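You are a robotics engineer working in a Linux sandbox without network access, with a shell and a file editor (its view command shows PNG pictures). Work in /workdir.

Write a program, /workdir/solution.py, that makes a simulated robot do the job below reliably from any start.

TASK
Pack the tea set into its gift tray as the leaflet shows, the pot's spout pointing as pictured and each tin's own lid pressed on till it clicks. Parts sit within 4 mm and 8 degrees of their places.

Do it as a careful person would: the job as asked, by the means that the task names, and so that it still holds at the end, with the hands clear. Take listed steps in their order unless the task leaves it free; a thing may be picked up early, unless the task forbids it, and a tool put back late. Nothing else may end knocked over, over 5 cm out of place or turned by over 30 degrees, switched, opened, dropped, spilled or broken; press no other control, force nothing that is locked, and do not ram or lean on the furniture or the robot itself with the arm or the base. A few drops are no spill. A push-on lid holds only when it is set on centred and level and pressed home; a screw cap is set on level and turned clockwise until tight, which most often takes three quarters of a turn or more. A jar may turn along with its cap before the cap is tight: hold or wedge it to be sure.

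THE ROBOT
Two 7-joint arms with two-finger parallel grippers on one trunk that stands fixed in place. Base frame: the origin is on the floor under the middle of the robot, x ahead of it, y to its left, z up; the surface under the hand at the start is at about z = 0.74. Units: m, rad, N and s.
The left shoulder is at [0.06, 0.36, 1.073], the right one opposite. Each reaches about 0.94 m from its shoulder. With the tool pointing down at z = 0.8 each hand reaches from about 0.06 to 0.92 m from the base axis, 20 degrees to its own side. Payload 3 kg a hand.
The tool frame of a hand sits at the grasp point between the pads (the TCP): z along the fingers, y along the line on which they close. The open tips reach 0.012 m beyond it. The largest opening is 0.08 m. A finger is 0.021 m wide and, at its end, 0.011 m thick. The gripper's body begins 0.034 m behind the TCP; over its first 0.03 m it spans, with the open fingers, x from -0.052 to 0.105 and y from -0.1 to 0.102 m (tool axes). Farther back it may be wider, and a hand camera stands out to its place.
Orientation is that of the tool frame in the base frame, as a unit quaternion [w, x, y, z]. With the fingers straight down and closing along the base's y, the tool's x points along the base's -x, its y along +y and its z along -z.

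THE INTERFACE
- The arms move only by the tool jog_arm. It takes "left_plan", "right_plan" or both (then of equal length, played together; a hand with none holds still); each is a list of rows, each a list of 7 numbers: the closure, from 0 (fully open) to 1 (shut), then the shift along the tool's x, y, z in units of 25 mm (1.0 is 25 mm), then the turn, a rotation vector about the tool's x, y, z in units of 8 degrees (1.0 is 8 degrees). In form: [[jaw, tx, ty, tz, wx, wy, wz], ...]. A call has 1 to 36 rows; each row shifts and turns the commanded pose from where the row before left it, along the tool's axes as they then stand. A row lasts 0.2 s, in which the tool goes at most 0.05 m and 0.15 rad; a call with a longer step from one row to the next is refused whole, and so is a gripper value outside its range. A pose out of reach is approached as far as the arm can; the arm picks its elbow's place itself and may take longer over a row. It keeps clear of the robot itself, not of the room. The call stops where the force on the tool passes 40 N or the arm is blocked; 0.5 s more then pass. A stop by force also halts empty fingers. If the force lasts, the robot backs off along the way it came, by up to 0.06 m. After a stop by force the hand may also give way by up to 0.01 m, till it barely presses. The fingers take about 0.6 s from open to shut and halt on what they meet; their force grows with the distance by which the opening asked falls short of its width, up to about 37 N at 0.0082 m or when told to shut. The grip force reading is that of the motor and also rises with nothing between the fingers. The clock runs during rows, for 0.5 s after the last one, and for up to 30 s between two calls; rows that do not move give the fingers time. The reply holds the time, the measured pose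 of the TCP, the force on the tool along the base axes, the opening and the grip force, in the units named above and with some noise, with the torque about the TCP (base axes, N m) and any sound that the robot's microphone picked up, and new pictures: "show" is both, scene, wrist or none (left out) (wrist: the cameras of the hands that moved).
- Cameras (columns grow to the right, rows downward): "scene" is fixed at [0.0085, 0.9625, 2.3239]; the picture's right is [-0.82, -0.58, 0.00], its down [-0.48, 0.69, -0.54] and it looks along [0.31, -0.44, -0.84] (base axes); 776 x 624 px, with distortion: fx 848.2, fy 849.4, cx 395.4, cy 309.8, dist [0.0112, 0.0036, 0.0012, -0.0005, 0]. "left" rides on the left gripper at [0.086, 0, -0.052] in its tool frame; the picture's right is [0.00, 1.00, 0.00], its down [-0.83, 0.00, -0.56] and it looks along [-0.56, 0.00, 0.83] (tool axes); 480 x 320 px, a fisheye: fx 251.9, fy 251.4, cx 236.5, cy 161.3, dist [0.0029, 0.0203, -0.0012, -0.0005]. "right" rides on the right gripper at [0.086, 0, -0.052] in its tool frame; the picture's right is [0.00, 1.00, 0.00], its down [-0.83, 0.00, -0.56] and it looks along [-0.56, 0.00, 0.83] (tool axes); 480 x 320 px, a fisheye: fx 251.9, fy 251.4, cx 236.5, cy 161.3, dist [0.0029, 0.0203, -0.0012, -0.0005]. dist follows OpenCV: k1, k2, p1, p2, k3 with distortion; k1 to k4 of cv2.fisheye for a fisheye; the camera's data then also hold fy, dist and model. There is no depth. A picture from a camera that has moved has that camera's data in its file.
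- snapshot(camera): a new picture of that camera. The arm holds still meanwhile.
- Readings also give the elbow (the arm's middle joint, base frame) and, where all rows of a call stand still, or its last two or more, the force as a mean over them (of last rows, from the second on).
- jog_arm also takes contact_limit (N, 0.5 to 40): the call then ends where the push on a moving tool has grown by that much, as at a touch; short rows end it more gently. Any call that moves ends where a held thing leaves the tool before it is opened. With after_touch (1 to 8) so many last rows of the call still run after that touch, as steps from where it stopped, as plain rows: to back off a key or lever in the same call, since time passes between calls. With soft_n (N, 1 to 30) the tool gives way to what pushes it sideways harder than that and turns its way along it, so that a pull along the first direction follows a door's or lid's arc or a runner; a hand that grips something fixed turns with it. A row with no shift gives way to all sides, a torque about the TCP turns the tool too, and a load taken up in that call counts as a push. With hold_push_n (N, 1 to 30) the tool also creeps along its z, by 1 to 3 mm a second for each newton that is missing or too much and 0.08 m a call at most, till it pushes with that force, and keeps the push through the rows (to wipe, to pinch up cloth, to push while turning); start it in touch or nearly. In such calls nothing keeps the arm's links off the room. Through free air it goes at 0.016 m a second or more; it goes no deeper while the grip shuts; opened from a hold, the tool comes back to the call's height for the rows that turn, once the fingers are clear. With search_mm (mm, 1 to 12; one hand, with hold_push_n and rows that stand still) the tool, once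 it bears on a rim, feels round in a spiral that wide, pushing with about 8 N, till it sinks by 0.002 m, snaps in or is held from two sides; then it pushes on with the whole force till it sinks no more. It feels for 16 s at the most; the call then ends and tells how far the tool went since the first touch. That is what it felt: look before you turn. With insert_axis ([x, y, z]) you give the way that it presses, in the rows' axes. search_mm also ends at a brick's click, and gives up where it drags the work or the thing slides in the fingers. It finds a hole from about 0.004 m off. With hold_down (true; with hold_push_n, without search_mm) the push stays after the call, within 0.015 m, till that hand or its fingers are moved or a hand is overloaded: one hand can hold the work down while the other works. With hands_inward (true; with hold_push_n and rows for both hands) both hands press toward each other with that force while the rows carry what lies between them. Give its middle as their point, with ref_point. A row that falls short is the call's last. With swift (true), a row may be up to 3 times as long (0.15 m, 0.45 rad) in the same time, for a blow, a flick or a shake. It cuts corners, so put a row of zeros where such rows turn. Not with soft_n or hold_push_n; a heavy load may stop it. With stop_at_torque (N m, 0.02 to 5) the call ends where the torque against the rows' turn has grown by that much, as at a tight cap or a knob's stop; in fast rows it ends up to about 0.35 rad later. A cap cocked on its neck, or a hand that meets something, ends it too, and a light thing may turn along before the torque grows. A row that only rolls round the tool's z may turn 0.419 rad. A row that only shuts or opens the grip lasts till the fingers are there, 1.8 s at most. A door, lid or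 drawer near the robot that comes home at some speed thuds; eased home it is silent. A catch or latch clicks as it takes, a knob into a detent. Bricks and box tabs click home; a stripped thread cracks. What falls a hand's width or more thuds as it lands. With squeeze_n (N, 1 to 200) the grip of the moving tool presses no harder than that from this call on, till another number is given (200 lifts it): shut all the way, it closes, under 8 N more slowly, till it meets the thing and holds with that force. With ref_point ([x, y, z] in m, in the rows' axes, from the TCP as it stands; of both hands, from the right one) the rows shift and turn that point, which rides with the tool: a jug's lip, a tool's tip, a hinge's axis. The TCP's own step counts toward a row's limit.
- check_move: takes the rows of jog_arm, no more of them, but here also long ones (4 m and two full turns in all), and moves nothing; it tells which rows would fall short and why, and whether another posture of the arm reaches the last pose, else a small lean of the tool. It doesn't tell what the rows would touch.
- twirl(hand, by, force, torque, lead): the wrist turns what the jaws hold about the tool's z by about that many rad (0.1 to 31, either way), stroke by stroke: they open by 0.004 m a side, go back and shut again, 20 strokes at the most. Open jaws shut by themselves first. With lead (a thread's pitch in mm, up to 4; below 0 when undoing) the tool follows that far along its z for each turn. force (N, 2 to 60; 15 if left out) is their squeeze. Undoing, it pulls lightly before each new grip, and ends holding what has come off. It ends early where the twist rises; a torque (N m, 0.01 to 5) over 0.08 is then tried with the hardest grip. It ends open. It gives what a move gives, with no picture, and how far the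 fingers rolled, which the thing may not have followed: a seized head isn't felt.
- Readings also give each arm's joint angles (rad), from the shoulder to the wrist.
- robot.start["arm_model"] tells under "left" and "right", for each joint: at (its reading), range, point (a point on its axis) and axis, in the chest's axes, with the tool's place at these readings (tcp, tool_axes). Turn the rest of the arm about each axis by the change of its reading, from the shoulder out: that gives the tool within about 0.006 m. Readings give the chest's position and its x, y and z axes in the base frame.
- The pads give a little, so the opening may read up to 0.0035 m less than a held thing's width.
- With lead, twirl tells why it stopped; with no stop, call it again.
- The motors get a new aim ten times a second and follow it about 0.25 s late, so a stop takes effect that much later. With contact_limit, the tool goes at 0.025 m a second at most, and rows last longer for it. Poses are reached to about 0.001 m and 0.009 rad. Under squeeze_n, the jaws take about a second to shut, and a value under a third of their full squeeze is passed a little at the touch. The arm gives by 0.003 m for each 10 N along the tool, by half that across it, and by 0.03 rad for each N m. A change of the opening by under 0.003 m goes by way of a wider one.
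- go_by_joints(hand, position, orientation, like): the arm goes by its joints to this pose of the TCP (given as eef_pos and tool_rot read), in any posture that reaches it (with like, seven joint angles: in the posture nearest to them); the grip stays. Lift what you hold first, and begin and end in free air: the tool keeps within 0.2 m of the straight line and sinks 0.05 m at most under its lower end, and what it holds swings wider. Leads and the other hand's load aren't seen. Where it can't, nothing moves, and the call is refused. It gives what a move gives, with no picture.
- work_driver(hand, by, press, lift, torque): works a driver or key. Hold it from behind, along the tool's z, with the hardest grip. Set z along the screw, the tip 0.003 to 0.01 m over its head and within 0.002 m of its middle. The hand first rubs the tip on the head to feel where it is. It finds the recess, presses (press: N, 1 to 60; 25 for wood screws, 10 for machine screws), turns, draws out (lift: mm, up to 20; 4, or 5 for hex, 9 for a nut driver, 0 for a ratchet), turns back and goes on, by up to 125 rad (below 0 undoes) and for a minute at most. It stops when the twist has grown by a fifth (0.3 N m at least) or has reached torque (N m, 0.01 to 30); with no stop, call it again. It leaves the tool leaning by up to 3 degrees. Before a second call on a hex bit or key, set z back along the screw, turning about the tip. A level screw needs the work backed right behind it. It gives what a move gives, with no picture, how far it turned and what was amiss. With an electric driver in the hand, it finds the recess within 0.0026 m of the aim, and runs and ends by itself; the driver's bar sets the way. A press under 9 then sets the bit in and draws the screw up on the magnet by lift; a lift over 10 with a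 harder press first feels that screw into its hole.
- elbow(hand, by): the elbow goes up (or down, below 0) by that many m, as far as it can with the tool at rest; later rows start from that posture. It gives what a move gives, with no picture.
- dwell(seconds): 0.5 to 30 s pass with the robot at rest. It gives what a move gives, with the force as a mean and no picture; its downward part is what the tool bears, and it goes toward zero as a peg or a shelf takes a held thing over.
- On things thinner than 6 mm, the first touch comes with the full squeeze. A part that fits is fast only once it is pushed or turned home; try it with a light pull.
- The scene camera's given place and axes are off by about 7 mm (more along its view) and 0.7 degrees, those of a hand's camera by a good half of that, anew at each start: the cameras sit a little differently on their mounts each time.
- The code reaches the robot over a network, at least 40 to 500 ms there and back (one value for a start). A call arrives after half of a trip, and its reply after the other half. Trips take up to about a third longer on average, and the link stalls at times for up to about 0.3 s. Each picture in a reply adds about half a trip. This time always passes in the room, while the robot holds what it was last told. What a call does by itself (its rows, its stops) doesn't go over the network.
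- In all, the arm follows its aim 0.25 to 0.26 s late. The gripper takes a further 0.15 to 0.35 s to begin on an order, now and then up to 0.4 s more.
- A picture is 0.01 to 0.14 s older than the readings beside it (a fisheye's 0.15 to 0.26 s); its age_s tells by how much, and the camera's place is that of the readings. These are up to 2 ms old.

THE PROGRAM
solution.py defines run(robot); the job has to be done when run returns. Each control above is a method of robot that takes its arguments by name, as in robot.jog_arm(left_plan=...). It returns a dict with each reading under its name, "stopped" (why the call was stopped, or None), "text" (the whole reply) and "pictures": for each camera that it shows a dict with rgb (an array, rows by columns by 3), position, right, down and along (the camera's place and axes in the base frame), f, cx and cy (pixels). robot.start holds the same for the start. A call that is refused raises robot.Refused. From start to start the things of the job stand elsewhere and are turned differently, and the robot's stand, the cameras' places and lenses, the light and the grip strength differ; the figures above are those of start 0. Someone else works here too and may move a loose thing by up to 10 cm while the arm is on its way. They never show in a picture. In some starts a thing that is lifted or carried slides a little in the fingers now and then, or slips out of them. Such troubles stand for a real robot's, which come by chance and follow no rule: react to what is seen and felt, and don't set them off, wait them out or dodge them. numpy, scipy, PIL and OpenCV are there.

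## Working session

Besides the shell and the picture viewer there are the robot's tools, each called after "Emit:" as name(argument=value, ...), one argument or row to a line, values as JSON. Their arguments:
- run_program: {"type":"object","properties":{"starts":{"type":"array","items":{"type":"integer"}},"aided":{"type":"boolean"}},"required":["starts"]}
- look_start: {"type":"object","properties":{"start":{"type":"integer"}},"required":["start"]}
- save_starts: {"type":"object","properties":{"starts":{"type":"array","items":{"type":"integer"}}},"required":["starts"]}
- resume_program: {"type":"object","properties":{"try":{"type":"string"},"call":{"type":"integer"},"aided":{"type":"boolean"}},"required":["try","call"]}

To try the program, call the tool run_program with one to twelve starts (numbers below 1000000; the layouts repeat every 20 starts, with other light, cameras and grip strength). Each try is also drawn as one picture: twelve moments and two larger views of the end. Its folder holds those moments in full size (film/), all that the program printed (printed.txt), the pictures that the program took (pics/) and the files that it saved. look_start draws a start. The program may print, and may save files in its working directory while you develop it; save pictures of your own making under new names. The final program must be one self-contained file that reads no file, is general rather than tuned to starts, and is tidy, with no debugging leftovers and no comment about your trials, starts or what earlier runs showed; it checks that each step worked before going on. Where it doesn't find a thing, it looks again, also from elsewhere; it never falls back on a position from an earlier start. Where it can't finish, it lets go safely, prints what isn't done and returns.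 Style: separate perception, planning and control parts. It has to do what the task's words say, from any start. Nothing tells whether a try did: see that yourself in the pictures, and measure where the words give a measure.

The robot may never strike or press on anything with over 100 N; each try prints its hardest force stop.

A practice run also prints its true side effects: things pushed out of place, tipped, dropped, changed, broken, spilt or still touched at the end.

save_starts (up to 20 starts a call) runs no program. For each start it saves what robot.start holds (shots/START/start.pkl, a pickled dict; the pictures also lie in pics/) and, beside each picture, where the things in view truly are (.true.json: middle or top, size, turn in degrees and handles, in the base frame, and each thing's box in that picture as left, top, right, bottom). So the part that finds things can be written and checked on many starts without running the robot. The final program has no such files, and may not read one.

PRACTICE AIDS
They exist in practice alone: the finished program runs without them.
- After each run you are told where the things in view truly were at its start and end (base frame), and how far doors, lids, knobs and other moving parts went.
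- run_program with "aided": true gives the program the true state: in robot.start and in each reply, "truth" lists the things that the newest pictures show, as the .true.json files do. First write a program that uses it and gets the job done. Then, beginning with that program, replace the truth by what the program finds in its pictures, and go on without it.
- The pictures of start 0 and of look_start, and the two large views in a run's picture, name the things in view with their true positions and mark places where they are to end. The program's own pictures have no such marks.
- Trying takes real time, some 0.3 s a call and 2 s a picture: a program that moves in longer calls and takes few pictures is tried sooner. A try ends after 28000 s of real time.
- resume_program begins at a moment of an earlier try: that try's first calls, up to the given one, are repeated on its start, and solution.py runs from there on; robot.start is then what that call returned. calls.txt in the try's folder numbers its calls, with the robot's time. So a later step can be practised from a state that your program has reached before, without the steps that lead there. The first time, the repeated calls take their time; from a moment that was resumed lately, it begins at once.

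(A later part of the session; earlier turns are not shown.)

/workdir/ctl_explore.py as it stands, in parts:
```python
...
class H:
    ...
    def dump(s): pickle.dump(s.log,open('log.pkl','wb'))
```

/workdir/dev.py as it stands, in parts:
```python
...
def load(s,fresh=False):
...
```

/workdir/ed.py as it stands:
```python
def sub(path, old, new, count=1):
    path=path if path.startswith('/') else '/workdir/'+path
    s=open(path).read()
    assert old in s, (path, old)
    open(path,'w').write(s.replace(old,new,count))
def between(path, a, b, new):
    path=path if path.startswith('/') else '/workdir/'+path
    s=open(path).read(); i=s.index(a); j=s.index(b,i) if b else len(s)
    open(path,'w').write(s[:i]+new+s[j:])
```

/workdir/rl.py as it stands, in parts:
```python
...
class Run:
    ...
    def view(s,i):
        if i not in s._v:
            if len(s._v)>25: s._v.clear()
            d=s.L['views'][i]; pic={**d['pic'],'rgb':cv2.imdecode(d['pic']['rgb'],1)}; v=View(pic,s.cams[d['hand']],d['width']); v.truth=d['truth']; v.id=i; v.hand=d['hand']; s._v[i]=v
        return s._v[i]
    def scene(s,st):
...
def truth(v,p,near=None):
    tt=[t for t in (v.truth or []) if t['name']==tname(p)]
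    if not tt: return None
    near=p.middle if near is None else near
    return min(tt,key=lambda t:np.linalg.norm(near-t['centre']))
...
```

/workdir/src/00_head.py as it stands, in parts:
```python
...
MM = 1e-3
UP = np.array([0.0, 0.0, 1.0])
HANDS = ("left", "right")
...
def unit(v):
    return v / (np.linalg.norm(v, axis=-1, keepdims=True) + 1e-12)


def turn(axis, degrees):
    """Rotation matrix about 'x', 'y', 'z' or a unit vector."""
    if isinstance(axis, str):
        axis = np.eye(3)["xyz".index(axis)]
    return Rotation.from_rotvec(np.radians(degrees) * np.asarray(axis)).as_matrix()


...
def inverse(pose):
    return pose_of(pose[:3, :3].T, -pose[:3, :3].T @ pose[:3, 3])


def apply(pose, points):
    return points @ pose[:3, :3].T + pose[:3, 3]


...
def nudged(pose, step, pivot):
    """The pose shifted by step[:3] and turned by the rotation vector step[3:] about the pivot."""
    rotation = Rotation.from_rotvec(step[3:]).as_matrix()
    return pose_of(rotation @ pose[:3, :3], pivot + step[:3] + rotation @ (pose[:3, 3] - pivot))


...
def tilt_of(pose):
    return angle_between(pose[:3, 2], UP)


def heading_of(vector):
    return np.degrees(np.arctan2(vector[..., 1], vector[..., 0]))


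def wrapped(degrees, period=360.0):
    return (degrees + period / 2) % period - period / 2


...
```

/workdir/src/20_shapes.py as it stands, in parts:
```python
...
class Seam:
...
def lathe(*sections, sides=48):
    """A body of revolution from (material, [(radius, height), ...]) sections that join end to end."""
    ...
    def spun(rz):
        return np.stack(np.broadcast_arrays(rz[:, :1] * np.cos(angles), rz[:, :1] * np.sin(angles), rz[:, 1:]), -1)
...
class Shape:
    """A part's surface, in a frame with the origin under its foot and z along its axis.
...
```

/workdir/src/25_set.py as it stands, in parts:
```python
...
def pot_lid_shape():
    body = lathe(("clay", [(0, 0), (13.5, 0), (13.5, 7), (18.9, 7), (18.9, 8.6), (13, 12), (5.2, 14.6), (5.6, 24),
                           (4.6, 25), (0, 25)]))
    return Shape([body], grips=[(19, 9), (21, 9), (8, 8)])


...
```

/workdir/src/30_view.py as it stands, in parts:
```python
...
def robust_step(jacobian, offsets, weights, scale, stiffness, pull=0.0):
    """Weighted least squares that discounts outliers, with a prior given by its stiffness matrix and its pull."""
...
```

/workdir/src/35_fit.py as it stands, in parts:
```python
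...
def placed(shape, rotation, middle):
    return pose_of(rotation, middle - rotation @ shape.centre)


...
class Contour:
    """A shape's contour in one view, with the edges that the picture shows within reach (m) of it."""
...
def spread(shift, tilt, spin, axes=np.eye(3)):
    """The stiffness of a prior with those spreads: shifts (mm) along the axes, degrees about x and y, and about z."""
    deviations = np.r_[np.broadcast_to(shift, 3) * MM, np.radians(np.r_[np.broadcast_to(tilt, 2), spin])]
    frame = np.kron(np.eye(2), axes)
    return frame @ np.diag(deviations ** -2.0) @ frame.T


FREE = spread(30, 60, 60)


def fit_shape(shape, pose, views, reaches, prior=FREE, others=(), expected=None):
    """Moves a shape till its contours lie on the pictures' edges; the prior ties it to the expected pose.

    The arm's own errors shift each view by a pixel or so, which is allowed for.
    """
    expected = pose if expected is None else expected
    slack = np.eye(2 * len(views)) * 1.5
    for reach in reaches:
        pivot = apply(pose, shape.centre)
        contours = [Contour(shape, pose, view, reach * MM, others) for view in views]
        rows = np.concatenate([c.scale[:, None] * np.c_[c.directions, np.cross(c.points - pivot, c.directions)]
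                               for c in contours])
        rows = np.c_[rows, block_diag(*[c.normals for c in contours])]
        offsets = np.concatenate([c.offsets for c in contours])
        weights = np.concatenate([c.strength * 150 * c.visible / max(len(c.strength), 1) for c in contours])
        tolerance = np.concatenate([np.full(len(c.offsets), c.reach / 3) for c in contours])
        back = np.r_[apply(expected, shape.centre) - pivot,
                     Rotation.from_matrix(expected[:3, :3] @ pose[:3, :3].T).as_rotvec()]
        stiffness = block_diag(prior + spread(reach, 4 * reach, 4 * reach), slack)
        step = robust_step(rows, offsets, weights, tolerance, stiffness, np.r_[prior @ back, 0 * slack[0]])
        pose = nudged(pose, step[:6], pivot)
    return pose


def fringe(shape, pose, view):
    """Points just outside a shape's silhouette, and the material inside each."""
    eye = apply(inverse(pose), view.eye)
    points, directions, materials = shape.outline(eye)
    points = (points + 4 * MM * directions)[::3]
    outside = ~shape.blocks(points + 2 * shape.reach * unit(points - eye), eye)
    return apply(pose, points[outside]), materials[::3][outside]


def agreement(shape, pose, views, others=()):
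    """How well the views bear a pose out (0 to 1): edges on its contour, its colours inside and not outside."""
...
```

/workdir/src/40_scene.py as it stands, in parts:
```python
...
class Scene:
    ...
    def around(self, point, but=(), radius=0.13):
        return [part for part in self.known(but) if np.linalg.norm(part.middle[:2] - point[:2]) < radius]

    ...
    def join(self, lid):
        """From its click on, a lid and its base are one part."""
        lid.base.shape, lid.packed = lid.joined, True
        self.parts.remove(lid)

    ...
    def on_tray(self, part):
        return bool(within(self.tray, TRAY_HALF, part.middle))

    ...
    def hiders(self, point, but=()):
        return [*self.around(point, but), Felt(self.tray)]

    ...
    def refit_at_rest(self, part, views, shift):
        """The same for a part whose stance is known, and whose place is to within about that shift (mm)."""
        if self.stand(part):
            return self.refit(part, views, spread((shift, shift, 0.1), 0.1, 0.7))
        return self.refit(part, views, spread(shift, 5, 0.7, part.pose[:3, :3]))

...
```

View /workdir/v/a.png

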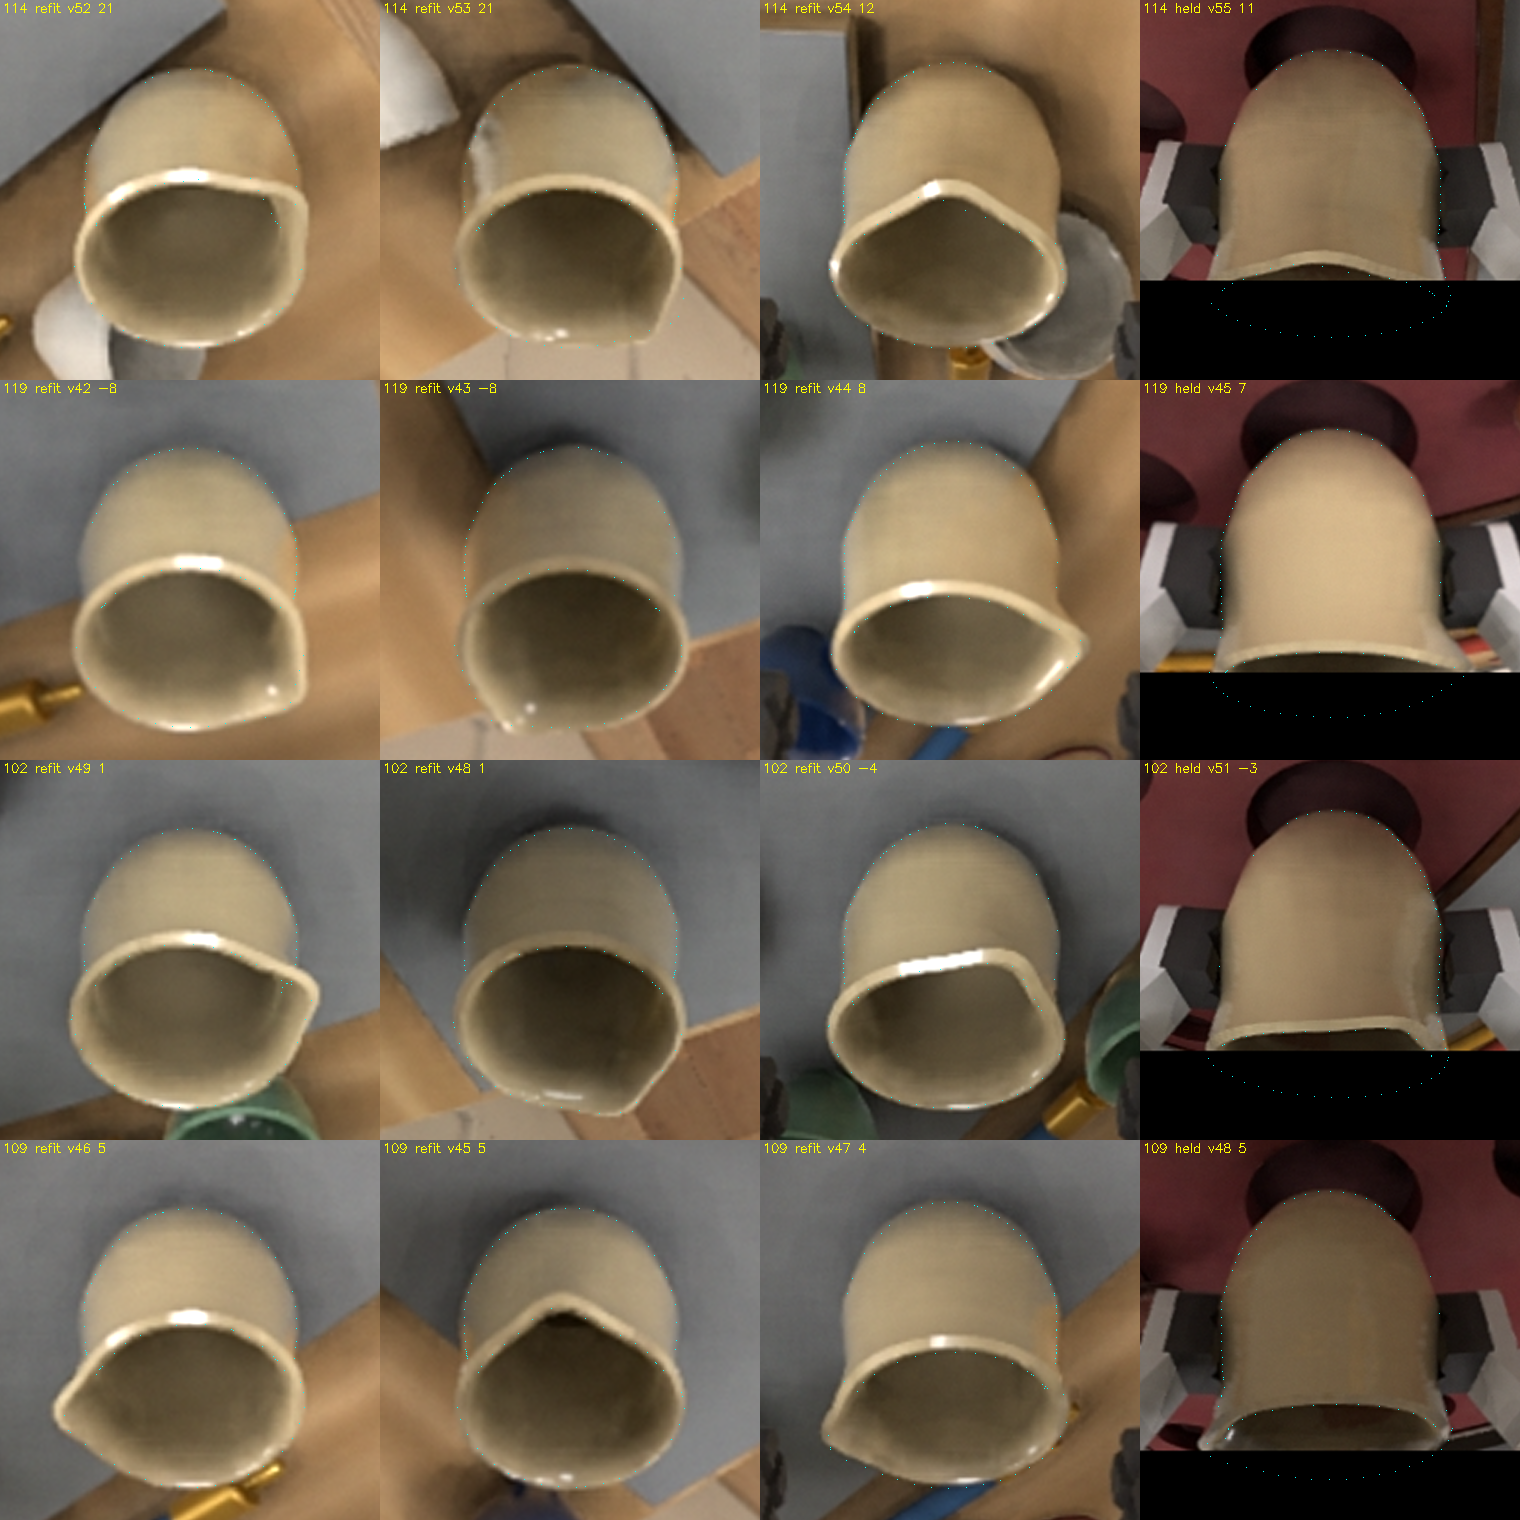

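```bash
cd /workdir && python - <<'E'
from ed import *
between('src/25_set.py','def pot_lid_shape','    return Shape([body], grips=[(19','''def pot_lid_shape():
    body = lathe(("clay", [(0, 0), (12.3, 0), (13.3, 1), (13.3, 7), (19, 7), (19.1, 8.6), (12.9, 11.1), (5.2, 13.6),
                           (5.3, 17), (5.7, 22.4), (3.7, 23.5), (0, 24.8)]))
''')
E
cat > a20.py <<'E'
from rl import *
import sys
def events(name,runs='012_*'):
    out=[]
    for d in sorted(glob.glob('runs/'+runs)):
        r=Run(d[5:]); n={}
        for e in r.events:
            if e['kind'] not in('held','refit') or e['state']['names'][e['part']]!=name: continue
            sc=r.scene(e['state']); p=sc.parts[e['part']]
            key=(e['kind'],len(e['views']),sc.on_tray(p)); n[key]=n.get(key,0)+1
            if n[key]>1: continue
            vs=[r.view(i) for i in e['views']]; t=truth(vs[0],p)
            if not t or t.get('tilt',0)>4: continue
            others=sc.around(p.middle,[p]) if e['kind']=='held' else sc.hiders(p.middle,[p])
            true=placed(p.shape,turn('z',t['yaw']),np.array(t['centre']))
            out.append(dict(key=key,views=vs,others=others,pose=e['pose'],t=t,true=true,run=d[-3:],shape=p.shape))
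    return out
def yawerr(pose,D): return wrapped(heading_of(pose[:3,0])-D['t']['yaw'],360)
if __name__=='__main__':
  for name in sys.argv[1:]:
    data=events(name); res={}
    for D in data:
        sh=D['shape']; row=[]
        for off in(-10,0,10):
            pose=spun(D['true'],off)
            pose=fit_shape(sh,pose,D['views'],(2,1.5),spread((2,2,.5),.1,.7),D['others'])
            pose=fit_shape(sh,pose,D['views'],(3,3,2,2,1.5,1.5),spread((2,2,.5),.1,15),D['others']); row.append(yawerr(pose,D))
        res.setdefault(D['key'],[]).append(row)
    for k,v in res.items(): print(name,k,' '.join('%.0f/%.0f/%.0f'%tuple(x) for x in v))
E
time python a20.py jug tortoise pot
```

```text
jug ('refit', 2, False) -4/-3/-2 -5/-5/-5 -0/1/1 2/2/3 -1/-0/0 3/3/4 -2/-1/-0 -0/0/1 1/1/1 -1/0/1 2/3/3 1/2/3
jug ('refit', 3, False) -2/-2/-1 -2/-1/-1 0/1/1 1/1/1 -0/1/1 1/1/2 -1/-1/-0 1/1/1 1/1/1 -3/-2/-1 3/3/3 0/0/1
jug ('held', 1, True) -4/0/13 -0/-1/-0 5/5/10 -8/2/4 -8/-1/3 1/3/5 -1/-1/-0 -10/-0/10 -10/0/10 0/1/2 -10/-0/9 -10/2/7
jug ('refit', 1, True) -1/0/1 -2/-2/-1 -1/0/1 -1/-1/-1 -2/1/2 -3/-2/-1 -0/-0/0 1/2/2 -0/0/0 -3/-3/-3 -1/-0/0 -1/-0/-0
jug ('refit', 2, True) -1/-1/-1 -3/-0/0 -0/0/1 -1/-0/1 2/2/3 -2/-2/-1 -3/-2/-2 1/2/2 2/3/5 -5/-2/-0 -3/-2/-1 -3/-2/-2
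tortoise ('refit', 2, False) -1/-1/-0 -1/-1/-0 1/1/1 2/2/2 1/1/1 0/0/1 -0/-0/-0 2/2/2 0/1/1 -1/-1/-0 1/1/2
tortoise ('refit', 3, False) -2/-2/-2 -1/-1/-1 1/1/1 1/1/1 1/1/1 -0/-0/-0 -1/-1/-1 -1/-1/-1 0/0/0 -1/-1/-1 0/0/1
tortoise ('held', 1, True) -8/-1/-1 -3/-3/-3 0/1/1 0/0/0 -0/-0/-0 1/1/1 -3/-3/-3 -2/-1/-1 1/1/1 -0/0/0 -18/-2/15 -4/-2/-2
tortoise ('refit', 1, True) -0/1/-0 -4/-0/3 1/1/1 1/1/1 -0/-0/0 -1/-1/-0 2/2/2 -2/-2/-1 -6/-6/2 -2/-2/-2 1/1/1
tortoise ('refit', 2, True) -2/-2/-1 -0/-0/-0 -1/-1/-1 2/2/3 -0/0/0 -7/1/1 -1/-1/1 -2/-2/-1 -2/-2/-2 -6/1/1 -9/1/6
tortoise ('refit', 3, True) -3/-2/-2
pot ('refit', 2, False) -8/0/1 -1/-1/-1 1/1/1 1/1/1 1/1/1 0/0/0 0/0/0 1/1/1 -0/0/-0 -0/-0/-0 -1/-1/4
pot ('refit', 3, False) -9/0/0 -1/-1/-1 1/1/1 1/1/1 0/0/0 0/0/0 -0/-0/-0 1/1/1 -0/0/-0 0/0/0 -0/-0/1
pot ('held', 1, True) -9/1/11 -1/-1/-1 -0/0/1 -9/1/12 -7/0/5 0/0/0 -7/-0/6 1/1/1 -12/0/17 0/0/0 -7/0/8
pot ('refit', 1, True) -10/1/1 -1/-1/-1 -1/-0/0 -6/1/0 -0/-0/-0 0/0/14 -0/-0/0 1/1/1 1/1/7 -13/0/0 -12/-0/-0 -7/0/0
pot ('refit', 2, True) 2/3/3 1/1/1 2/2/3 2/2/2 2/2/2 1/2/2 2/2/3 2/4/4 1/2/2 1/2/2 1/1/1 0/0/0
real	2m43.143s
user	2m36.435s
sys	0m4.078s
```

```bash
cd /workdir && python - <<'E'
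from ed import *
between('src/35_fit.py','def fit_shape','def fringe','''def fit_shape(shape, pose, views, reaches, prior=FREE, others=(), swell=SWELL):
    """Moves a shape till its contours lie on the pictures' edges; the prior ties it to where it starts.

    The arm's own errors shift each view by a pixel or so, and light and shade make a thing look a little
    larger or smaller than it is. Both are allowed for.
    """
    expected = pose
    slack = np.diag(np.r_[swell ** -2, np.full(2 * len(views), 1.5)])
    for reach in reaches:
        pivot = apply(pose, shape.centre)
        contours = [Contour(shape, pose, view, reach * MM, others) for view in views]
        rows = np.concatenate([c.scale[:, None] * np.c_[c.directions, np.cross(c.points - pivot, c.directions),
                                                        np.ones(len(c.points))] for c in contours])
        rows = np.c_[rows, block_diag(*[c.normals for c in contours])]
        offsets = np.concatenate([c.offsets for c in contours])
        weights = np.concatenate([c.strength * 150 * c.visible / max(len(c.strength), 1) for c in contours])
        tolerance = np.concatenate([np.full(len(c.offsets), c.reach / 3) for c in contours])
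        back = np.r_[apply(expected, shape.centre) - pivot,
                     Rotation.from_matrix(expected[:3, :3] @ pose[:3, :3].T).as_rotvec()]
        stiffness = block_diag(prior + spread(reach, 4 * reach, 4 * reach), slack)
        step = robust_step(rows, offsets, weights, tolerance, stiffness, np.r_[prior @ back, 0 * slack[0]])
        pose = nudged(pose, step[:6], pivot)
    return pose


''')
sub('src/35_fit.py','FREE = spread(30, 60, 60)\n','FREE = spread(30, 60, 60)\nSWELL = 0.3 * MM\n')
E
grep -n "expected" src/*.py | grep -v 35_fit
cat > a21.py <<'E'
from rl import *
import sys, multiprocessing as mp
def carries(r):
    last=None; held0=None
    for k,e in enumerate(r.events):
        name=e['state']['names'][e['part']] if 'part' in e else None
        if e['kind'] in('review',) : last=None
        if e['kind']=='held':
            tool=r.L['views'][e['views'][0]]['pose']
            first=name!=last
            if first: held0=inverse(tool)@e['state']['poses'][e['part']]; n=0
            n+=1; last=name
            if n<=2: yield e,held0,n
def tight(p,pose,v,o,swell,sh=(1.2,.5,.7),tilt=(.5,1)):
    return fit_shape(p.shape,pose,[v],(3,2,1.5,1.5),spread(sh,tilt,5 if p.shape.period==360 else .7,v.tool[:3,:3]),o,swell*MM)
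def slid(p,pose,v,o,swell,side=1.0):
    y=v.tool[:3,1]; z=unit(-UP+y*y[2]); axes=np.c_[np.cross(y,z),y,z]
    return fit_shape(p.shape,pose,[v],(8,6,4,3,2,1.5),spread((side,.5,6),(2,15),5 if p.shape.period==360 else .7,axes),o,swell*MM)
VAR={'t.05':lambda *a:tight(*a,.05),'t.3':lambda *a:tight(*a,.3),'t1':lambda *a:tight(*a,1),'t1s':lambda *a:tight(*a,1,(.5,.5,.3)),'t1z':lambda *a:tight(*a,1,(.4,.5,.4)),'t1k':lambda *a:tight(*a,1,(.25,.3,.15),(.3,.5)),'s1':lambda *a:slid(*a,1),'s1k':lambda *a:slid(*a,1,.3),'s.3k':lambda *a:slid(*a,.3,.3)}
def work(d):
    r=Run(d[5:]); out=[]
    for e,held0,n in carries(r):
        sc=r.scene(e['state']); p=sc.parts[e['part']]; v=r.view(e['views'][0]); p.pose=v.tool@held0; t=truth(v,p)
        if not t or abs(t.get('tilt',0)-tilt_of(p.pose))>25: continue
        o=sc.around(p.middle,[p]); poses={'none':p.pose,'old':e['pose'],**{k:f(p,p.pose,v,o) for k,f in VAR.items()}}
        base=np.zeros(3)
        if p.base and p.base.packed and np.linalg.norm(p.base.middle-p.middle)<.08:
            tb=truth(v,p.base)
            if tb: base=(sc.refit_at_rest(p.base,[v],2).middle-tb['centre'])*(1,1,0)
        out.append(dict(run=d[-3:],v=v.id,name=p.name,n=n,R=v.tool[:3,:3],base=base,ttilt=t.get('tilt',0),res={k:(apply(q,p.shape.centre)-t['centre'],agreement(p.shape,q,[v],o),tilt_of(q),wrapped(heading_of(q[:3,0])-t['yaw'],p.shape.period or 1)) for k,q in poses.items()}))
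    return out
if __name__=='__main__':
    with mp.Pool(2) as P: out=sum(P.map(work,sorted(glob.glob('runs/012_*')),1),[])
    pickle.dump(out,open('cache/held.pkl','wb'))
E
time python a21.py
cat > a22.py <<'E'
import pickle,numpy as np
np.set_printoptions(precision=2,suppress=True,linewidth=160)
out=pickle.load(open('cache/held.pkl','rb'))
groups={'tinlid':lambda n:n.startswith('lid') and 'tin' in n,'potlid':lambda n:n=='lid of the pot','tin':lambda n:n.endswith('tin') and not n.startswith('lid'),'cup':lambda n:'cup' in n,'rest':lambda n:n in('pot','jug','tortoise','scoop')}
for g,f in groups.items():
    D=[d for d in out if f(d['name'])]; print(g,len(D))
    for k in D[0]['res']:
        E=np.array([(d['res'][k][0]-d['base'])*1000 for d in D]); h=np.hypot(E[:,0],E[:,1]); T=np.array([e@d['R'] for e,d in zip(E,D)])
        print('  %5s xy med %.2f p90 %.2f max %.1f | z p90 %.1f max %.1f | tool mean'%(k,np.median(h),np.percentile(h,90),h.max(),np.percentile(abs(E[:,2]),90),abs(E[:,2]).max()),np.median(T,0),'score %.2f'%np.mean([d['res'][k][1] for d in D]),'tilterr p90 %.1f'%np.percentile([abs(d['res'][k][2]-d['ttilt']) for d in D],90))
E
python a22.py
```

```text
tinlid 36
   none xy med 1.43 p90 2.53 max 3.8 | z p90 1.4 max 4.3 | tool mean [ 0.46 -0.03 -0.1 ] score 0.59 tilterr p90 1.7
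    old xy med 1.06 p90 1.67 max 10.8 | z p90 1.1 max 9.9 | tool mean [ 0.99  0.02 -0.07] score 0.76 tilterr p90 1.8
   t.05 xy med 1.06 p90 1.73 max 3.8 | z p90 1.0 max 2.3 | tool mean [ 0.86 -0.05 -0.1 ] score 0.75 tilterr p90 1.8
    t.3 xy med 0.78 p90 1.86 max 3.1 | z p90 1.3 max 2.2 | tool mean [ 0.52 -0.03 -0.08] score 0.72 tilterr p90 1.5
     t1 xy med 0.79 p90 1.78 max 3.9 | z p90 1.5 max 2.6 | tool mean [ 0.48 -0.03  0.01] score 0.71 tilterr p90 1.6
    t1s xy med 0.89 p90 2.09 max 2.9 | z p90 1.3 max 3.4 | tool mean [ 0.27 -0.03  0.01] score 0.69 tilterr p90 1.5
    t1z xy med 0.97 p90 2.01 max 3.2 | z p90 1.3 max 2.7 | tool mean [ 0.27 -0.04  0.02] score 0.69 tilterr p90 1.4
    t1k xy med 1.10 p90 2.23 max 3.4 | z p90 1.3 max 4.2 | tool mean [ 0.33 -0.14 -0.06] score 0.63 tilterr p90 1.7
     s1 xy med 1.12 p90 2.35 max 3.5 | z p90 3.5 max 5.6 | tool mean [ 0.38 -0.01  0.46] score 0.65 tilterr p90 6.0
    s1k xy med 1.12 p90 2.40 max 3.6 | z p90 3.4 max 5.6 | tool mean [ 0.4  -0.02  0.51] score 0.64 tilterr p90 6.2
   s.3k xy med 1.13 p90 2.34 max 3.6 | z p90 3.7 max 5.7 | tool mean [ 0.37 -0.01  0.5 ] score 0.67 tilterr p90 8.4
potlid 20
   none xy med 2.13 p90 2.99 max 8.5 | z p90 1.9 max 2.4 | tool mean [ 0.5  -0.03 -0.45] score 0.52 tilterr p90 5.1
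    old xy med 2.10 p90 3.91 max 9.8 | z p90 8.1 max 9.5 | tool mean [-3.39  0.09  3.5 ] score 0.57 tilterr p90 7.3
   t.05 xy med 1.66 p90 2.15 max 7.5 | z p90 1.5 max 1.8 | tool mean [0.59 0.27 0.11] score 0.67 tilterr p90 1.8
    t.3 xy med 1.53 p90 2.34 max 7.4 | z p90 2.0 max 2.8 | tool mean [0.27 0.3  0.34] score 0.66 tilterr p90 1.9
     t1 xy med 1.52 p90 2.45 max 7.3 | z p90 2.0 max 3.1 | tool mean [0.13 0.3  0.38] score 0.65 tilterr p90 1.8
    t1s xy med 1.67 p90 2.33 max 8.0 | z p90 1.9 max 2.5 | tool mean [0.37 0.32 0.02] score 0.63 tilterr p90 1.8
    t1z xy med 1.73 p90 2.27 max 7.7 | z p90 2.0 max 2.6 | tool mean [0.43 0.32 0.25] score 0.63 tilterr p90 1.8
    t1k xy med 1.92 p90 2.71 max 8.6 | z p90 1.8 max 2.4 | tool mean [ 0.47  0.19 -0.36] score 0.57 tilterr p90 3.9
     s1 xy med 1.59 p90 2.65 max 8.4 | z p90 5.0 max 6.8 | tool mean [-0.35  0.22  2.35] score 0.62 tilterr p90 5.3
    s1k xy med 1.69 p90 2.77 max 8.4 | z p90 4.7 max 6.5 | tool mean [-0.38  0.21  1.48] score 0.63 tilterr p90 3.6
   s.3k xy med 1.69 p90 2.75 max 8.4 | z p90 4.2 max 5.0 | tool mean [-0.35  0.24  1.11] score 0.63 tilterr p90 5.1
tin 69
   none xy med 2.08 p90 3.37 max 4.3 | z p90 1.7 max 4.9 | tool mean [ 0.07  0.19 -0.27] score 0.47 tilterr p90 0.8
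    old xy med 0.73 p90 1.32 max 5.5 | z p90 1.0 max 1.5 | tool mean [0.2  0.16 0.2 ] score 0.63 tilterr p90 1.0
   t.05 xy med 1.00 p90 1.61 max 5.5 | z p90 1.0 max 4.2 | tool mean [0.33 0.21 0.16] score 0.62 tilterr p90 0.9
    t.3 xy med 1.07 p90 2.02 max 3.9 | z p90 1.2 max 4.3 | tool mean [0.4  0.21 0.16] score 0.60 tilterr p90 0.9
     t1 xy med 1.12 p90 2.09 max 3.2 | z p90 1.3 max 4.3 | tool mean [0.46 0.2  0.05] score 0.59 tilterr p90 1.0
    t1s xy med 1.41 p90 2.52 max 3.5 | z p90 1.4 max 4.9 | tool mean [ 0.28  0.22 -0.17] score 0.57 tilterr p90 1.2
    t1z xy med 1.63 p90 2.67 max 3.6 | z p90 1.4 max 4.8 | tool mean [ 0.15  0.22 -0.09] score 0.56 tilterr p90 1.2
    t1k xy med 1.80 p90 2.79 max 4.3 | z p90 1.5 max 4.9 | tool mean [ 0.09  0.18 -0.21] score 0.53 tilterr p90 0.8
     s1 xy med 1.25 p90 2.31 max 3.9 | z p90 1.5 max 1.7 | tool mean [0.29 0.24 0.22] score 0.59 tilterr p90 1.8
    s1k xy med 1.77 p90 2.73 max 3.7 | z p90 1.8 max 2.5 | tool mean [-0.34  0.26  0.49] score 0.56 tilterr p90 2.2
   s.3k xy med 1.68 p90 2.65 max 3.6 | z p90 1.8 max 2.2 | tool mean [-0.28  0.23  0.41] score 0.58 tilterr p90 1.5
cup 78
   none xy med 1.68 p90 2.62 max 4.2 | z p90 1.2 max 1.8 | tool mean [-0.53 -0.06 -0.21] score 0.44 tilterr p90 0.9
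    old xy med 0.90 p90 2.36 max 8.2 | z p90 1.6 max 4.4 | tool mean [-0.01  0.13  0.24] score 0.54 tilterr p90 1.5
   t.05 xy med 1.06 p90 2.24 max 3.4 | z p90 1.3 max 2.0 | tool mean [-0.23  0.13  0.33] score 0.52 tilterr p90 1.3
    t.3 xy med 1.05 p90 1.91 max 3.5 | z p90 1.2 max 1.4 | tool mean [-0.15  0.12  0.25] score 0.51 tilterr p90 1.2
     t1 xy med 1.01 p90 1.74 max 3.6 | z p90 1.2 max 1.6 | tool mean [-0.23  0.13  0.22] score 0.50 tilterr p90 1.1
    t1s xy med 1.23 p90 2.00 max 3.9 | z p90 1.3 max 1.5 | tool mean [-0.2   0.14 -0.01] score 0.50 tilterr p90 1.3
    t1z xy med 1.28 p90 2.16 max 4.0 | z p90 1.2 max 1.6 | tool mean [-0.35  0.14  0.03] score 0.50 tilterr p90 1.4
    t1k xy med 1.50 p90 2.37 max 4.1 | z p90 1.2 max 1.7 | tool mean [-0.43  0.01 -0.13] score 0.48 tilterr p90 1.2
     s1 xy med 1.27 p90 2.19 max 3.5 | z p90 1.9 max 2.3 | tool mean [-0.59  0.15  0.68] score 0.50 tilterr p90 1.4
    s1k xy med 1.33 p90 2.40 max 4.1 | z p90 2.0 max 2.6 | tool mean [-0.54  0.15  0.57] score 0.49 tilterr p90 1.5
   s.3k xy med 1.35 p90 2.38 max 4.1 | z p90 1.9 max 2.4 | tool mean [-0.5   0.15  0.59] score 0.50 tilterr p90 1.5
rest 77
   none xy med 2.13 p90 3.23 max 5.1 | z p90 1.5 max 2.3 | tool mean [-1.01  0.   -0.4 ] score 0.38 tilterr p90 2.0
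    old xy med 0.95 p90 1.76 max 19.5 | z p90 1.1 max 14.1 | tool mean [ 0.34 -0.    0.1 ] score 0.58 tilterr p90 1.9
   t.05 xy med 1.04 p90 1.92 max 4.5 | z p90 1.0 max 1.6 | tool mean [0.11 0.02 0.1 ] score 0.57 tilterr p90 1.2
    t.3 xy med 1.05 p90 2.04 max 4.5 | z p90 1.2 max 1.7 | tool mean [ 0.31 -0.01  0.05] score 0.56 tilterr p90 1.4
     t1 xy med 1.14 p90 2.10 max 4.4 | z p90 1.3 max 1.9 | tool mean [ 0.34 -0.02  0.05] score 0.55 tilterr p90 1.4
    t1s xy med 1.35 p90 2.37 max 4.7 | z p90 1.4 max 2.1 | tool mean [-0.22 -0.01 -0.23] score 0.51 tilterr p90 1.4
    t1z xy med 1.43 p90 2.56 max 4.7 | z p90 1.3 max 1.9 | tool mean [-0.46 -0.01  0.04] score 0.51 tilterr p90 1.4
    t1k xy med 1.83 p90 2.76 max 4.9 | z p90 1.5 max 2.3 | tool mean [-0.67 -0.06 -0.35] score 0.46 tilterr p90 1.6
     s1 xy med 1.56 p90 2.34 max 4.4 | z p90 2.9 max 9.4 | tool mean [-0.69  0.01  0.76] score 0.52 tilterr p90 24.7
    s1k xy med 1.72 p90 2.76 max 4.9 | z p90 3.7 max 12.4 | tool mean [-0.94  0.    0.77] score 0.48 tilterr p90 24.0
   s.3k xy med 1.76 p90 2.70 max 4.8 | z p90 3.2 max 9.5 | tool mean [-0.95  0.    0.72] score 0.51 tilterr p90 15.1
real	1m38.224s
user	3m8.779s
sys	0m2.190s
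```

```bash
cd /workdir && cat >> a22.py <<'E'
print()
for g,f in groups.items():
    D=[d for d in out if f(d['name']) and d['n']==1]
    for k in ('none','old','t.05','t.3'):
        T=np.array([d['res'][k][0]*1000@d['R'] for d in D]); print(g,k,1.48*np.median(abs(T-np.median(T,0)),0),end=' | ')
    print()
for run in sorted({d['run'] for d in out}):
    D=[d for d in out if d['run']==run and d['n']==1]
    print(run,' '.join('%.1f'%(d['res']['none'][0]*1000@d['R'])[0] for d in D)); print('   ',' '.join('%.1f'%(d['res']['t.3'][0]*1000@d['R'])[0] for d in D))
E
python a22.py | tail -30
```

```text
tinlid none [1.78 1.64 0.93] | tinlid old [0.62 0.82 0.53] | tinlid t.05 [0.88 0.86 0.52] | tinlid t.3 [1.24 0.87 0.69] | 
potlid none [1.92 1.53 1.23] | potlid old [1.46 0.66 1.18] | potlid t.05 [0.93 1.31 0.54] | potlid t.3 [1.38 1.31 0.51] | 
tin none [2.3  1.61 0.96] | tin old [0.84 0.55 0.62] | tin t.05 [1.03 0.76 0.49] | tin t.3 [1.17 0.74 0.71] | 
cup none [1.55 1.24 0.75] | cup old [1.05 0.48 0.81] | cup t.05 [1.13 0.64 0.68] | cup t.3 [1.   0.61 0.53] | 
rest none [1.83 1.61 0.91] | rest old [0.86 0.64 0.6 ] | rest t.05 [0.93 0.87 0.64] | rest t.3 [0.99 0.86 0.64] | 
101 1.1 1.9 -1.5 -1.0 -0.3 2.5 2.0 1.8 -0.4 2.6 2.2 -2.5 -1.5 -1.1 2.3 0.9 0.7 -0.5 0.6
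    1.2 2.6 -1.3 0.2 0.2 2.6 1.5 1.4 0.3 2.2 1.6 -1.6 -1.1 -1.1 1.2 0.2 0.3 -0.0 0.4
102 2.2 1.9 2.8 2.5 -0.5 1.1 1.5 2.5 1.6 1.6 2.3 1.9 -2.4 0.7 1.1 2.0 2.0 -0.3 1.7
    1.3 1.4 2.5 2.0 0.7 0.1 -0.9 1.2 1.3 1.1 1.6 1.4 -1.2 0.2 0.2 0.7 1.3 -0.1 1.1
109 2.0 1.9 -0.6 0.3 -2.6 2.1 -1.1 1.6 -2.4 3.2 -1.4 -3.7 -1.7 -1.1 -1.0 -2.3 -2.8 0.7 -2.8
    1.0 2.2 0.3 0.7 -1.2 1.5 -0.7 0.5 -0.8 1.8 0.1 -0.7 -0.7 -1.3 -0.8 -1.2 -1.3 0.3 -1.6
110 1.0 2.3 2.6 -1.1 -2.1 -0.1 3.0 -2.1 1.4 1.0 -0.9 0.8 0.8 1.2 3.4 0.4 2.1 -0.7 -0.6 2.9 2.4
    0.3 1.8 0.9 0.1 1.4 0.1 1.3 -0.5 1.0 2.5 -0.3 1.2 1.5 0.6 1.5 -0.1 0.6 -1.5 -1.1 1.1 2.6
112 2.3 0.7 1.2 -1.5 0.8 0.9 1.2 1.4 0.6 0.7 0.4 -0.6 1.3 -1.7 0.2 1.1 -0.2 1.8
    2.2 1.6 1.0 0.6 1.0 0.6 1.5 3.9 1.4 0.7 -0.7 0.0 0.6 -2.5 -0.9 -0.3 -0.1 1.3
113 -1.6 -2.2 -1.1 0.4 -2.1 -1.3 2.1 2.0 2.0 1.1 2.4 0.8 -1.1 -0.3 -1.0 -0.3 -0.8 -0.5 -0.2
    0.0 -0.3 0.1 0.9 -0.6 0.2 2.2 0.1 0.9 0.2 1.4 1.0 -0.6 -0.3 0.1 -0.1 -0.2 -0.0 0.2
114 -1.5 0.6 -1.4 -1.1 -1.6 -1.5 -2.9 -2.2 -0.9 -2.1 -1.9 -1.2 1.6 0.5 -2.4 -1.3 -0.9 -1.1 -1.7
    -0.1 0.6 -1.0 0.2 0.6 -0.3 -1.6 -0.1 -0.1 -0.8 0.3 0.2 1.5 0.2 -1.0 -0.4 -0.5 -1.0 -1.2
115 -0.6 -2.4 1.3 -1.1 1.0 4.1 2.2 2.0 0.8 -0.6 -0.8 -0.4 -1.1 -1.2 0.6 -1.8 -2.0 -2.0
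    0.7 -2.8 1.8 0.4 0.6 2.2 1.2 1.2 0.8 -0.6 0.5 0.3 -0.7 -0.5 0.5 -0.8 -0.7 -1.0
116 -1.4 -1.3 -1.1 -2.2 -1.0 -0.3 -2.1 -1.1 -1.3 1.7 -1.9 -2.9 -0.8 -3.9 -1.6 1.5 -1.5 -1.9 -1.1 -1.0
    0.8 0.8 0.1 -0.2 0.4 0.6 -0.5 -0.8 0.1 1.3 0.2 -1.3 0.6 -2.1 -2.0 0.8 -0.9 -1.1 -0.1 0.0
117 -1.9 -2.5 -2.9 -1.6 -1.1 -1.7 -1.9 -2.5 -2.0 -0.9 1.3 -3.6 -2.1 -0.3 1.8 -1.7 -2.7 -1.6 -1.7 -2.5 0.2
    0.1 -1.3 -0.6 0.3 -2.8 -0.7 -1.3 -0.8 -1.0 0.1 1.8 -1.0 -0.5 -0.3 1.9 -1.0 -1.2 -0.7 -0.7 -1.4 -0.8
118 -0.7 -0.6 -2.3 0.1 0.1 0.9 -1.2 -0.9 2.0 -2.7 -2.4 -0.7 -1.5 0.9 -0.6 -1.0 4.0 0.8
    0.4 0.8 -0.5 1.0 0.7 1.0 -0.3 0.0 1.4 -0.2 -1.6 -0.3 -1.2 1.4 -0.5 -0.8 3.4 0.8
119 -1.9 0.7 -0.3 0.1 2.1 1.0 0.8 0.5 1.7 1.4 -0.0 -0.9 0.6 0.1 -0.6 1.0 0.2 -0.1 -0.2
    -0.5 0.8 0.9 -1.0 1.7 0.1 0.4 0.3 1.7 1.1 0.6 0.5 1.0 0.1 -0.0 0.5 0.6 0.4 -0.1
```

```bash
cd /workdir && cat > a23.py <<'E'
from rl import *
out=pickle.load(open('cache/held.pkl','rb'))
A=[]
for run in sorted({d['run'] for d in out}):
    r=Run('012_start'+run)
    for hand in HANDS:
        D=[d for d in out if d['run']==run and d['n']==1 and r.L['views'][d['v']]['hand']==hand]
        if len(D)<3: continue
        T=np.array([-d['res']['none'][0]*1000@d['R'] for d in D]); F=np.array([(d['res']['t.05'][0]-d['res']['none'][0])*1000@d['R'] for d in D])
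        md=lambda X:np.median(X,0); sd=lambda X:1.48*np.median(abs(X-md(X)),0)
        print(run,hand[0],len(D),'true-none',md(T),sd(T),'fit-none',md(F),sd(F),'cam err',r.cams[hand].error[:3,3]@r.cams[hand].mount[:3,:3].T*1000)
E
python a23.py
```

```text
101 l 10 true-none [0.79 1.03 0.84] [1.03 1.09 1.24] fit-none [0.33 0.25 0.38] [0.63 0.25 0.52] cam err [-1.19 -0.44 -1.28]
101 r 9 true-none [-1.97 -1.02 -0.15] [0.44 0.46 0.68] fit-none [-0.52 -0.5   0.15] [0.29 0.25 0.52] cam err [ 0.45  3.77 -4.79]
102 l 10 true-none [-1.11  0.71  0.38] [1.33 0.74 0.39] fit-none [-0.74  0.61  0.45] [1.17 0.11 0.4 ] cam err [-5.89  5.43  6.95]
102 r 9 true-none [-1.95 -0.52 -0.43] [0.5  0.74 0.51] fit-none [-0.63 -0.16  0.02] [0.93 0.21 0.86] cam err [ 0.43 -2.48  5.81]
109 l 11 true-none [ 2.34 -0.83 -0.34] [0.97 0.38 0.44] fit-none [ 1.46 -0.66  0.02] [0.51 0.26 0.38] cam err [ 1.49 -2.96 -0.41]
109 r 8 true-none [-1.77  0.98  1.1 ] [1.29 0.61 0.19] fit-none [-0.1   0.8   0.56] [1.05 0.21 0.23] cam err [ 1.83  2.47 -3.64]
110 l 13 true-none [-1.23 -0.04  0.89] [1.96 1.07 0.55] fit-none [-1.06 -0.24  0.35] [1.11 0.25 0.6 ] cam err [-7.09 -0.19  7.82]
110 r 8 true-none [-0.81 -2.6   0.95] [1.58 0.61 1.77] fit-none [ 0.6  -1.31  0.39] [1.27 0.31 0.81] cam err [-6.33  4.24  0.96]
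112 l 14 true-none [-0.67  1.04  0.36] [0.71 0.9  0.71] fit-none [0.18 0.76 0.81] [0.93 0.22 0.67] cam err [-4.25 -0.65  4.6 ]
112 r 4 true-none [-1.46 -1.51  0.91] [0.77 0.81 0.15] fit-none [-0.33 -0.63  0.67] [1.22 0.12 0.43] cam err [-2.8   1.72  3.75]
113 l 13 true-none [ 0.97  0.91 -0.15] [0.97 0.63 0.38] fit-none [0.95 0.53 0.24] [0.66 0.17 0.39] cam err [-1.66 -0.38 -2.72]
113 r 6 true-none [-1.99  0.06 -0.48] [0.42 0.16 0.68] fit-none [-0.95 -0.26 -0.14] [0.57 0.11 0.37] cam err [ 2.65 -4.06 -3.43]
114 l 12 true-none [ 1.24 -1.63  0.74] [0.45 0.44 0.82] fit-none [ 0.7  -0.61  0.55] [0.76 0.07 0.43] cam err [-2.85  4.21  6.64]
114 r 7 true-none [ 1.58  0.82 -0.26] [1.03 1.33 0.67] fit-none [1.62 0.39 0.55] [0.9  0.1  0.28] cam err [-0.59  2.46  5.12]
115 l 10 true-none [1.11 0.73 0.37] [0.86 1.01 0.27] fit-none [1.16 0.31 0.51] [0.49 0.25 0.37] cam err [3.64 0.72 0.65]
115 r 8 true-none [-1.12  0.95  0.1 ] [1.43 0.51 0.35] fit-none [-0.35  0.35  0.27] [1.24 0.27 0.16] cam err [-8.91  2.56  8.61]
116 l 11 true-none [ 1.31 -0.67  0.71] [0.52 0.75 0.91] fit-none [ 0.92 -0.39  0.16] [1.63 0.14 0.45] cam err [ 1.08 -0.74 -1.81]
116 r 9 true-none [1.33 1.07 0.46] [0.74 1.14 0.97] fit-none [1.68 0.66 0.84] [0.36 0.54 0.65] cam err [-1.54  1.37  0.21]
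117 l 18 true-none [ 1.81 -1.18 -0.68] [0.99 0.52 1.01] fit-none [ 1.49 -0.73  0.13] [0.71 0.17 0.65] cam err [-2.37  3.    0.7 ]
117 r 3 true-none [ 1.08  2.34 -0.24] [1.5  0.01 0.66] fit-none [0.39 1.1  0.8 ] [1.46 0.12 0.38] cam err [-1.42  0.36 -0.04]
118 l 11 true-none [-0.13 -0.56  0.73] [1.19 0.54 0.42] fit-none [0.08 0.01 0.82] [0.7  0.26 0.64] cam err [-4.46 -1.92  0.21]
118 r 7 true-none [ 0.89 -0.64  0.6 ] [0.36 0.78 1.04] fit-none [1.43 0.19 1.04] [0.71 0.08 0.52] cam err [ 0.63 -2.03 -2.37]
119 l 12 true-none [ 0.09  1.34 -0.16] [0.61 0.61 0.24] fit-none [ 0.86  0.81 -0.09] [0.49 0.1  0.31] cam err [-0.07  0.33  4.82]
119 r 7 true-none [-0.98 -0.73  0.14] [0.67 0.92 0.09] fit-none [-0.47 -0.3   0.15] [0.24 0.21 0.35] cam err [ 2.64 -1.5  -6.48]
```

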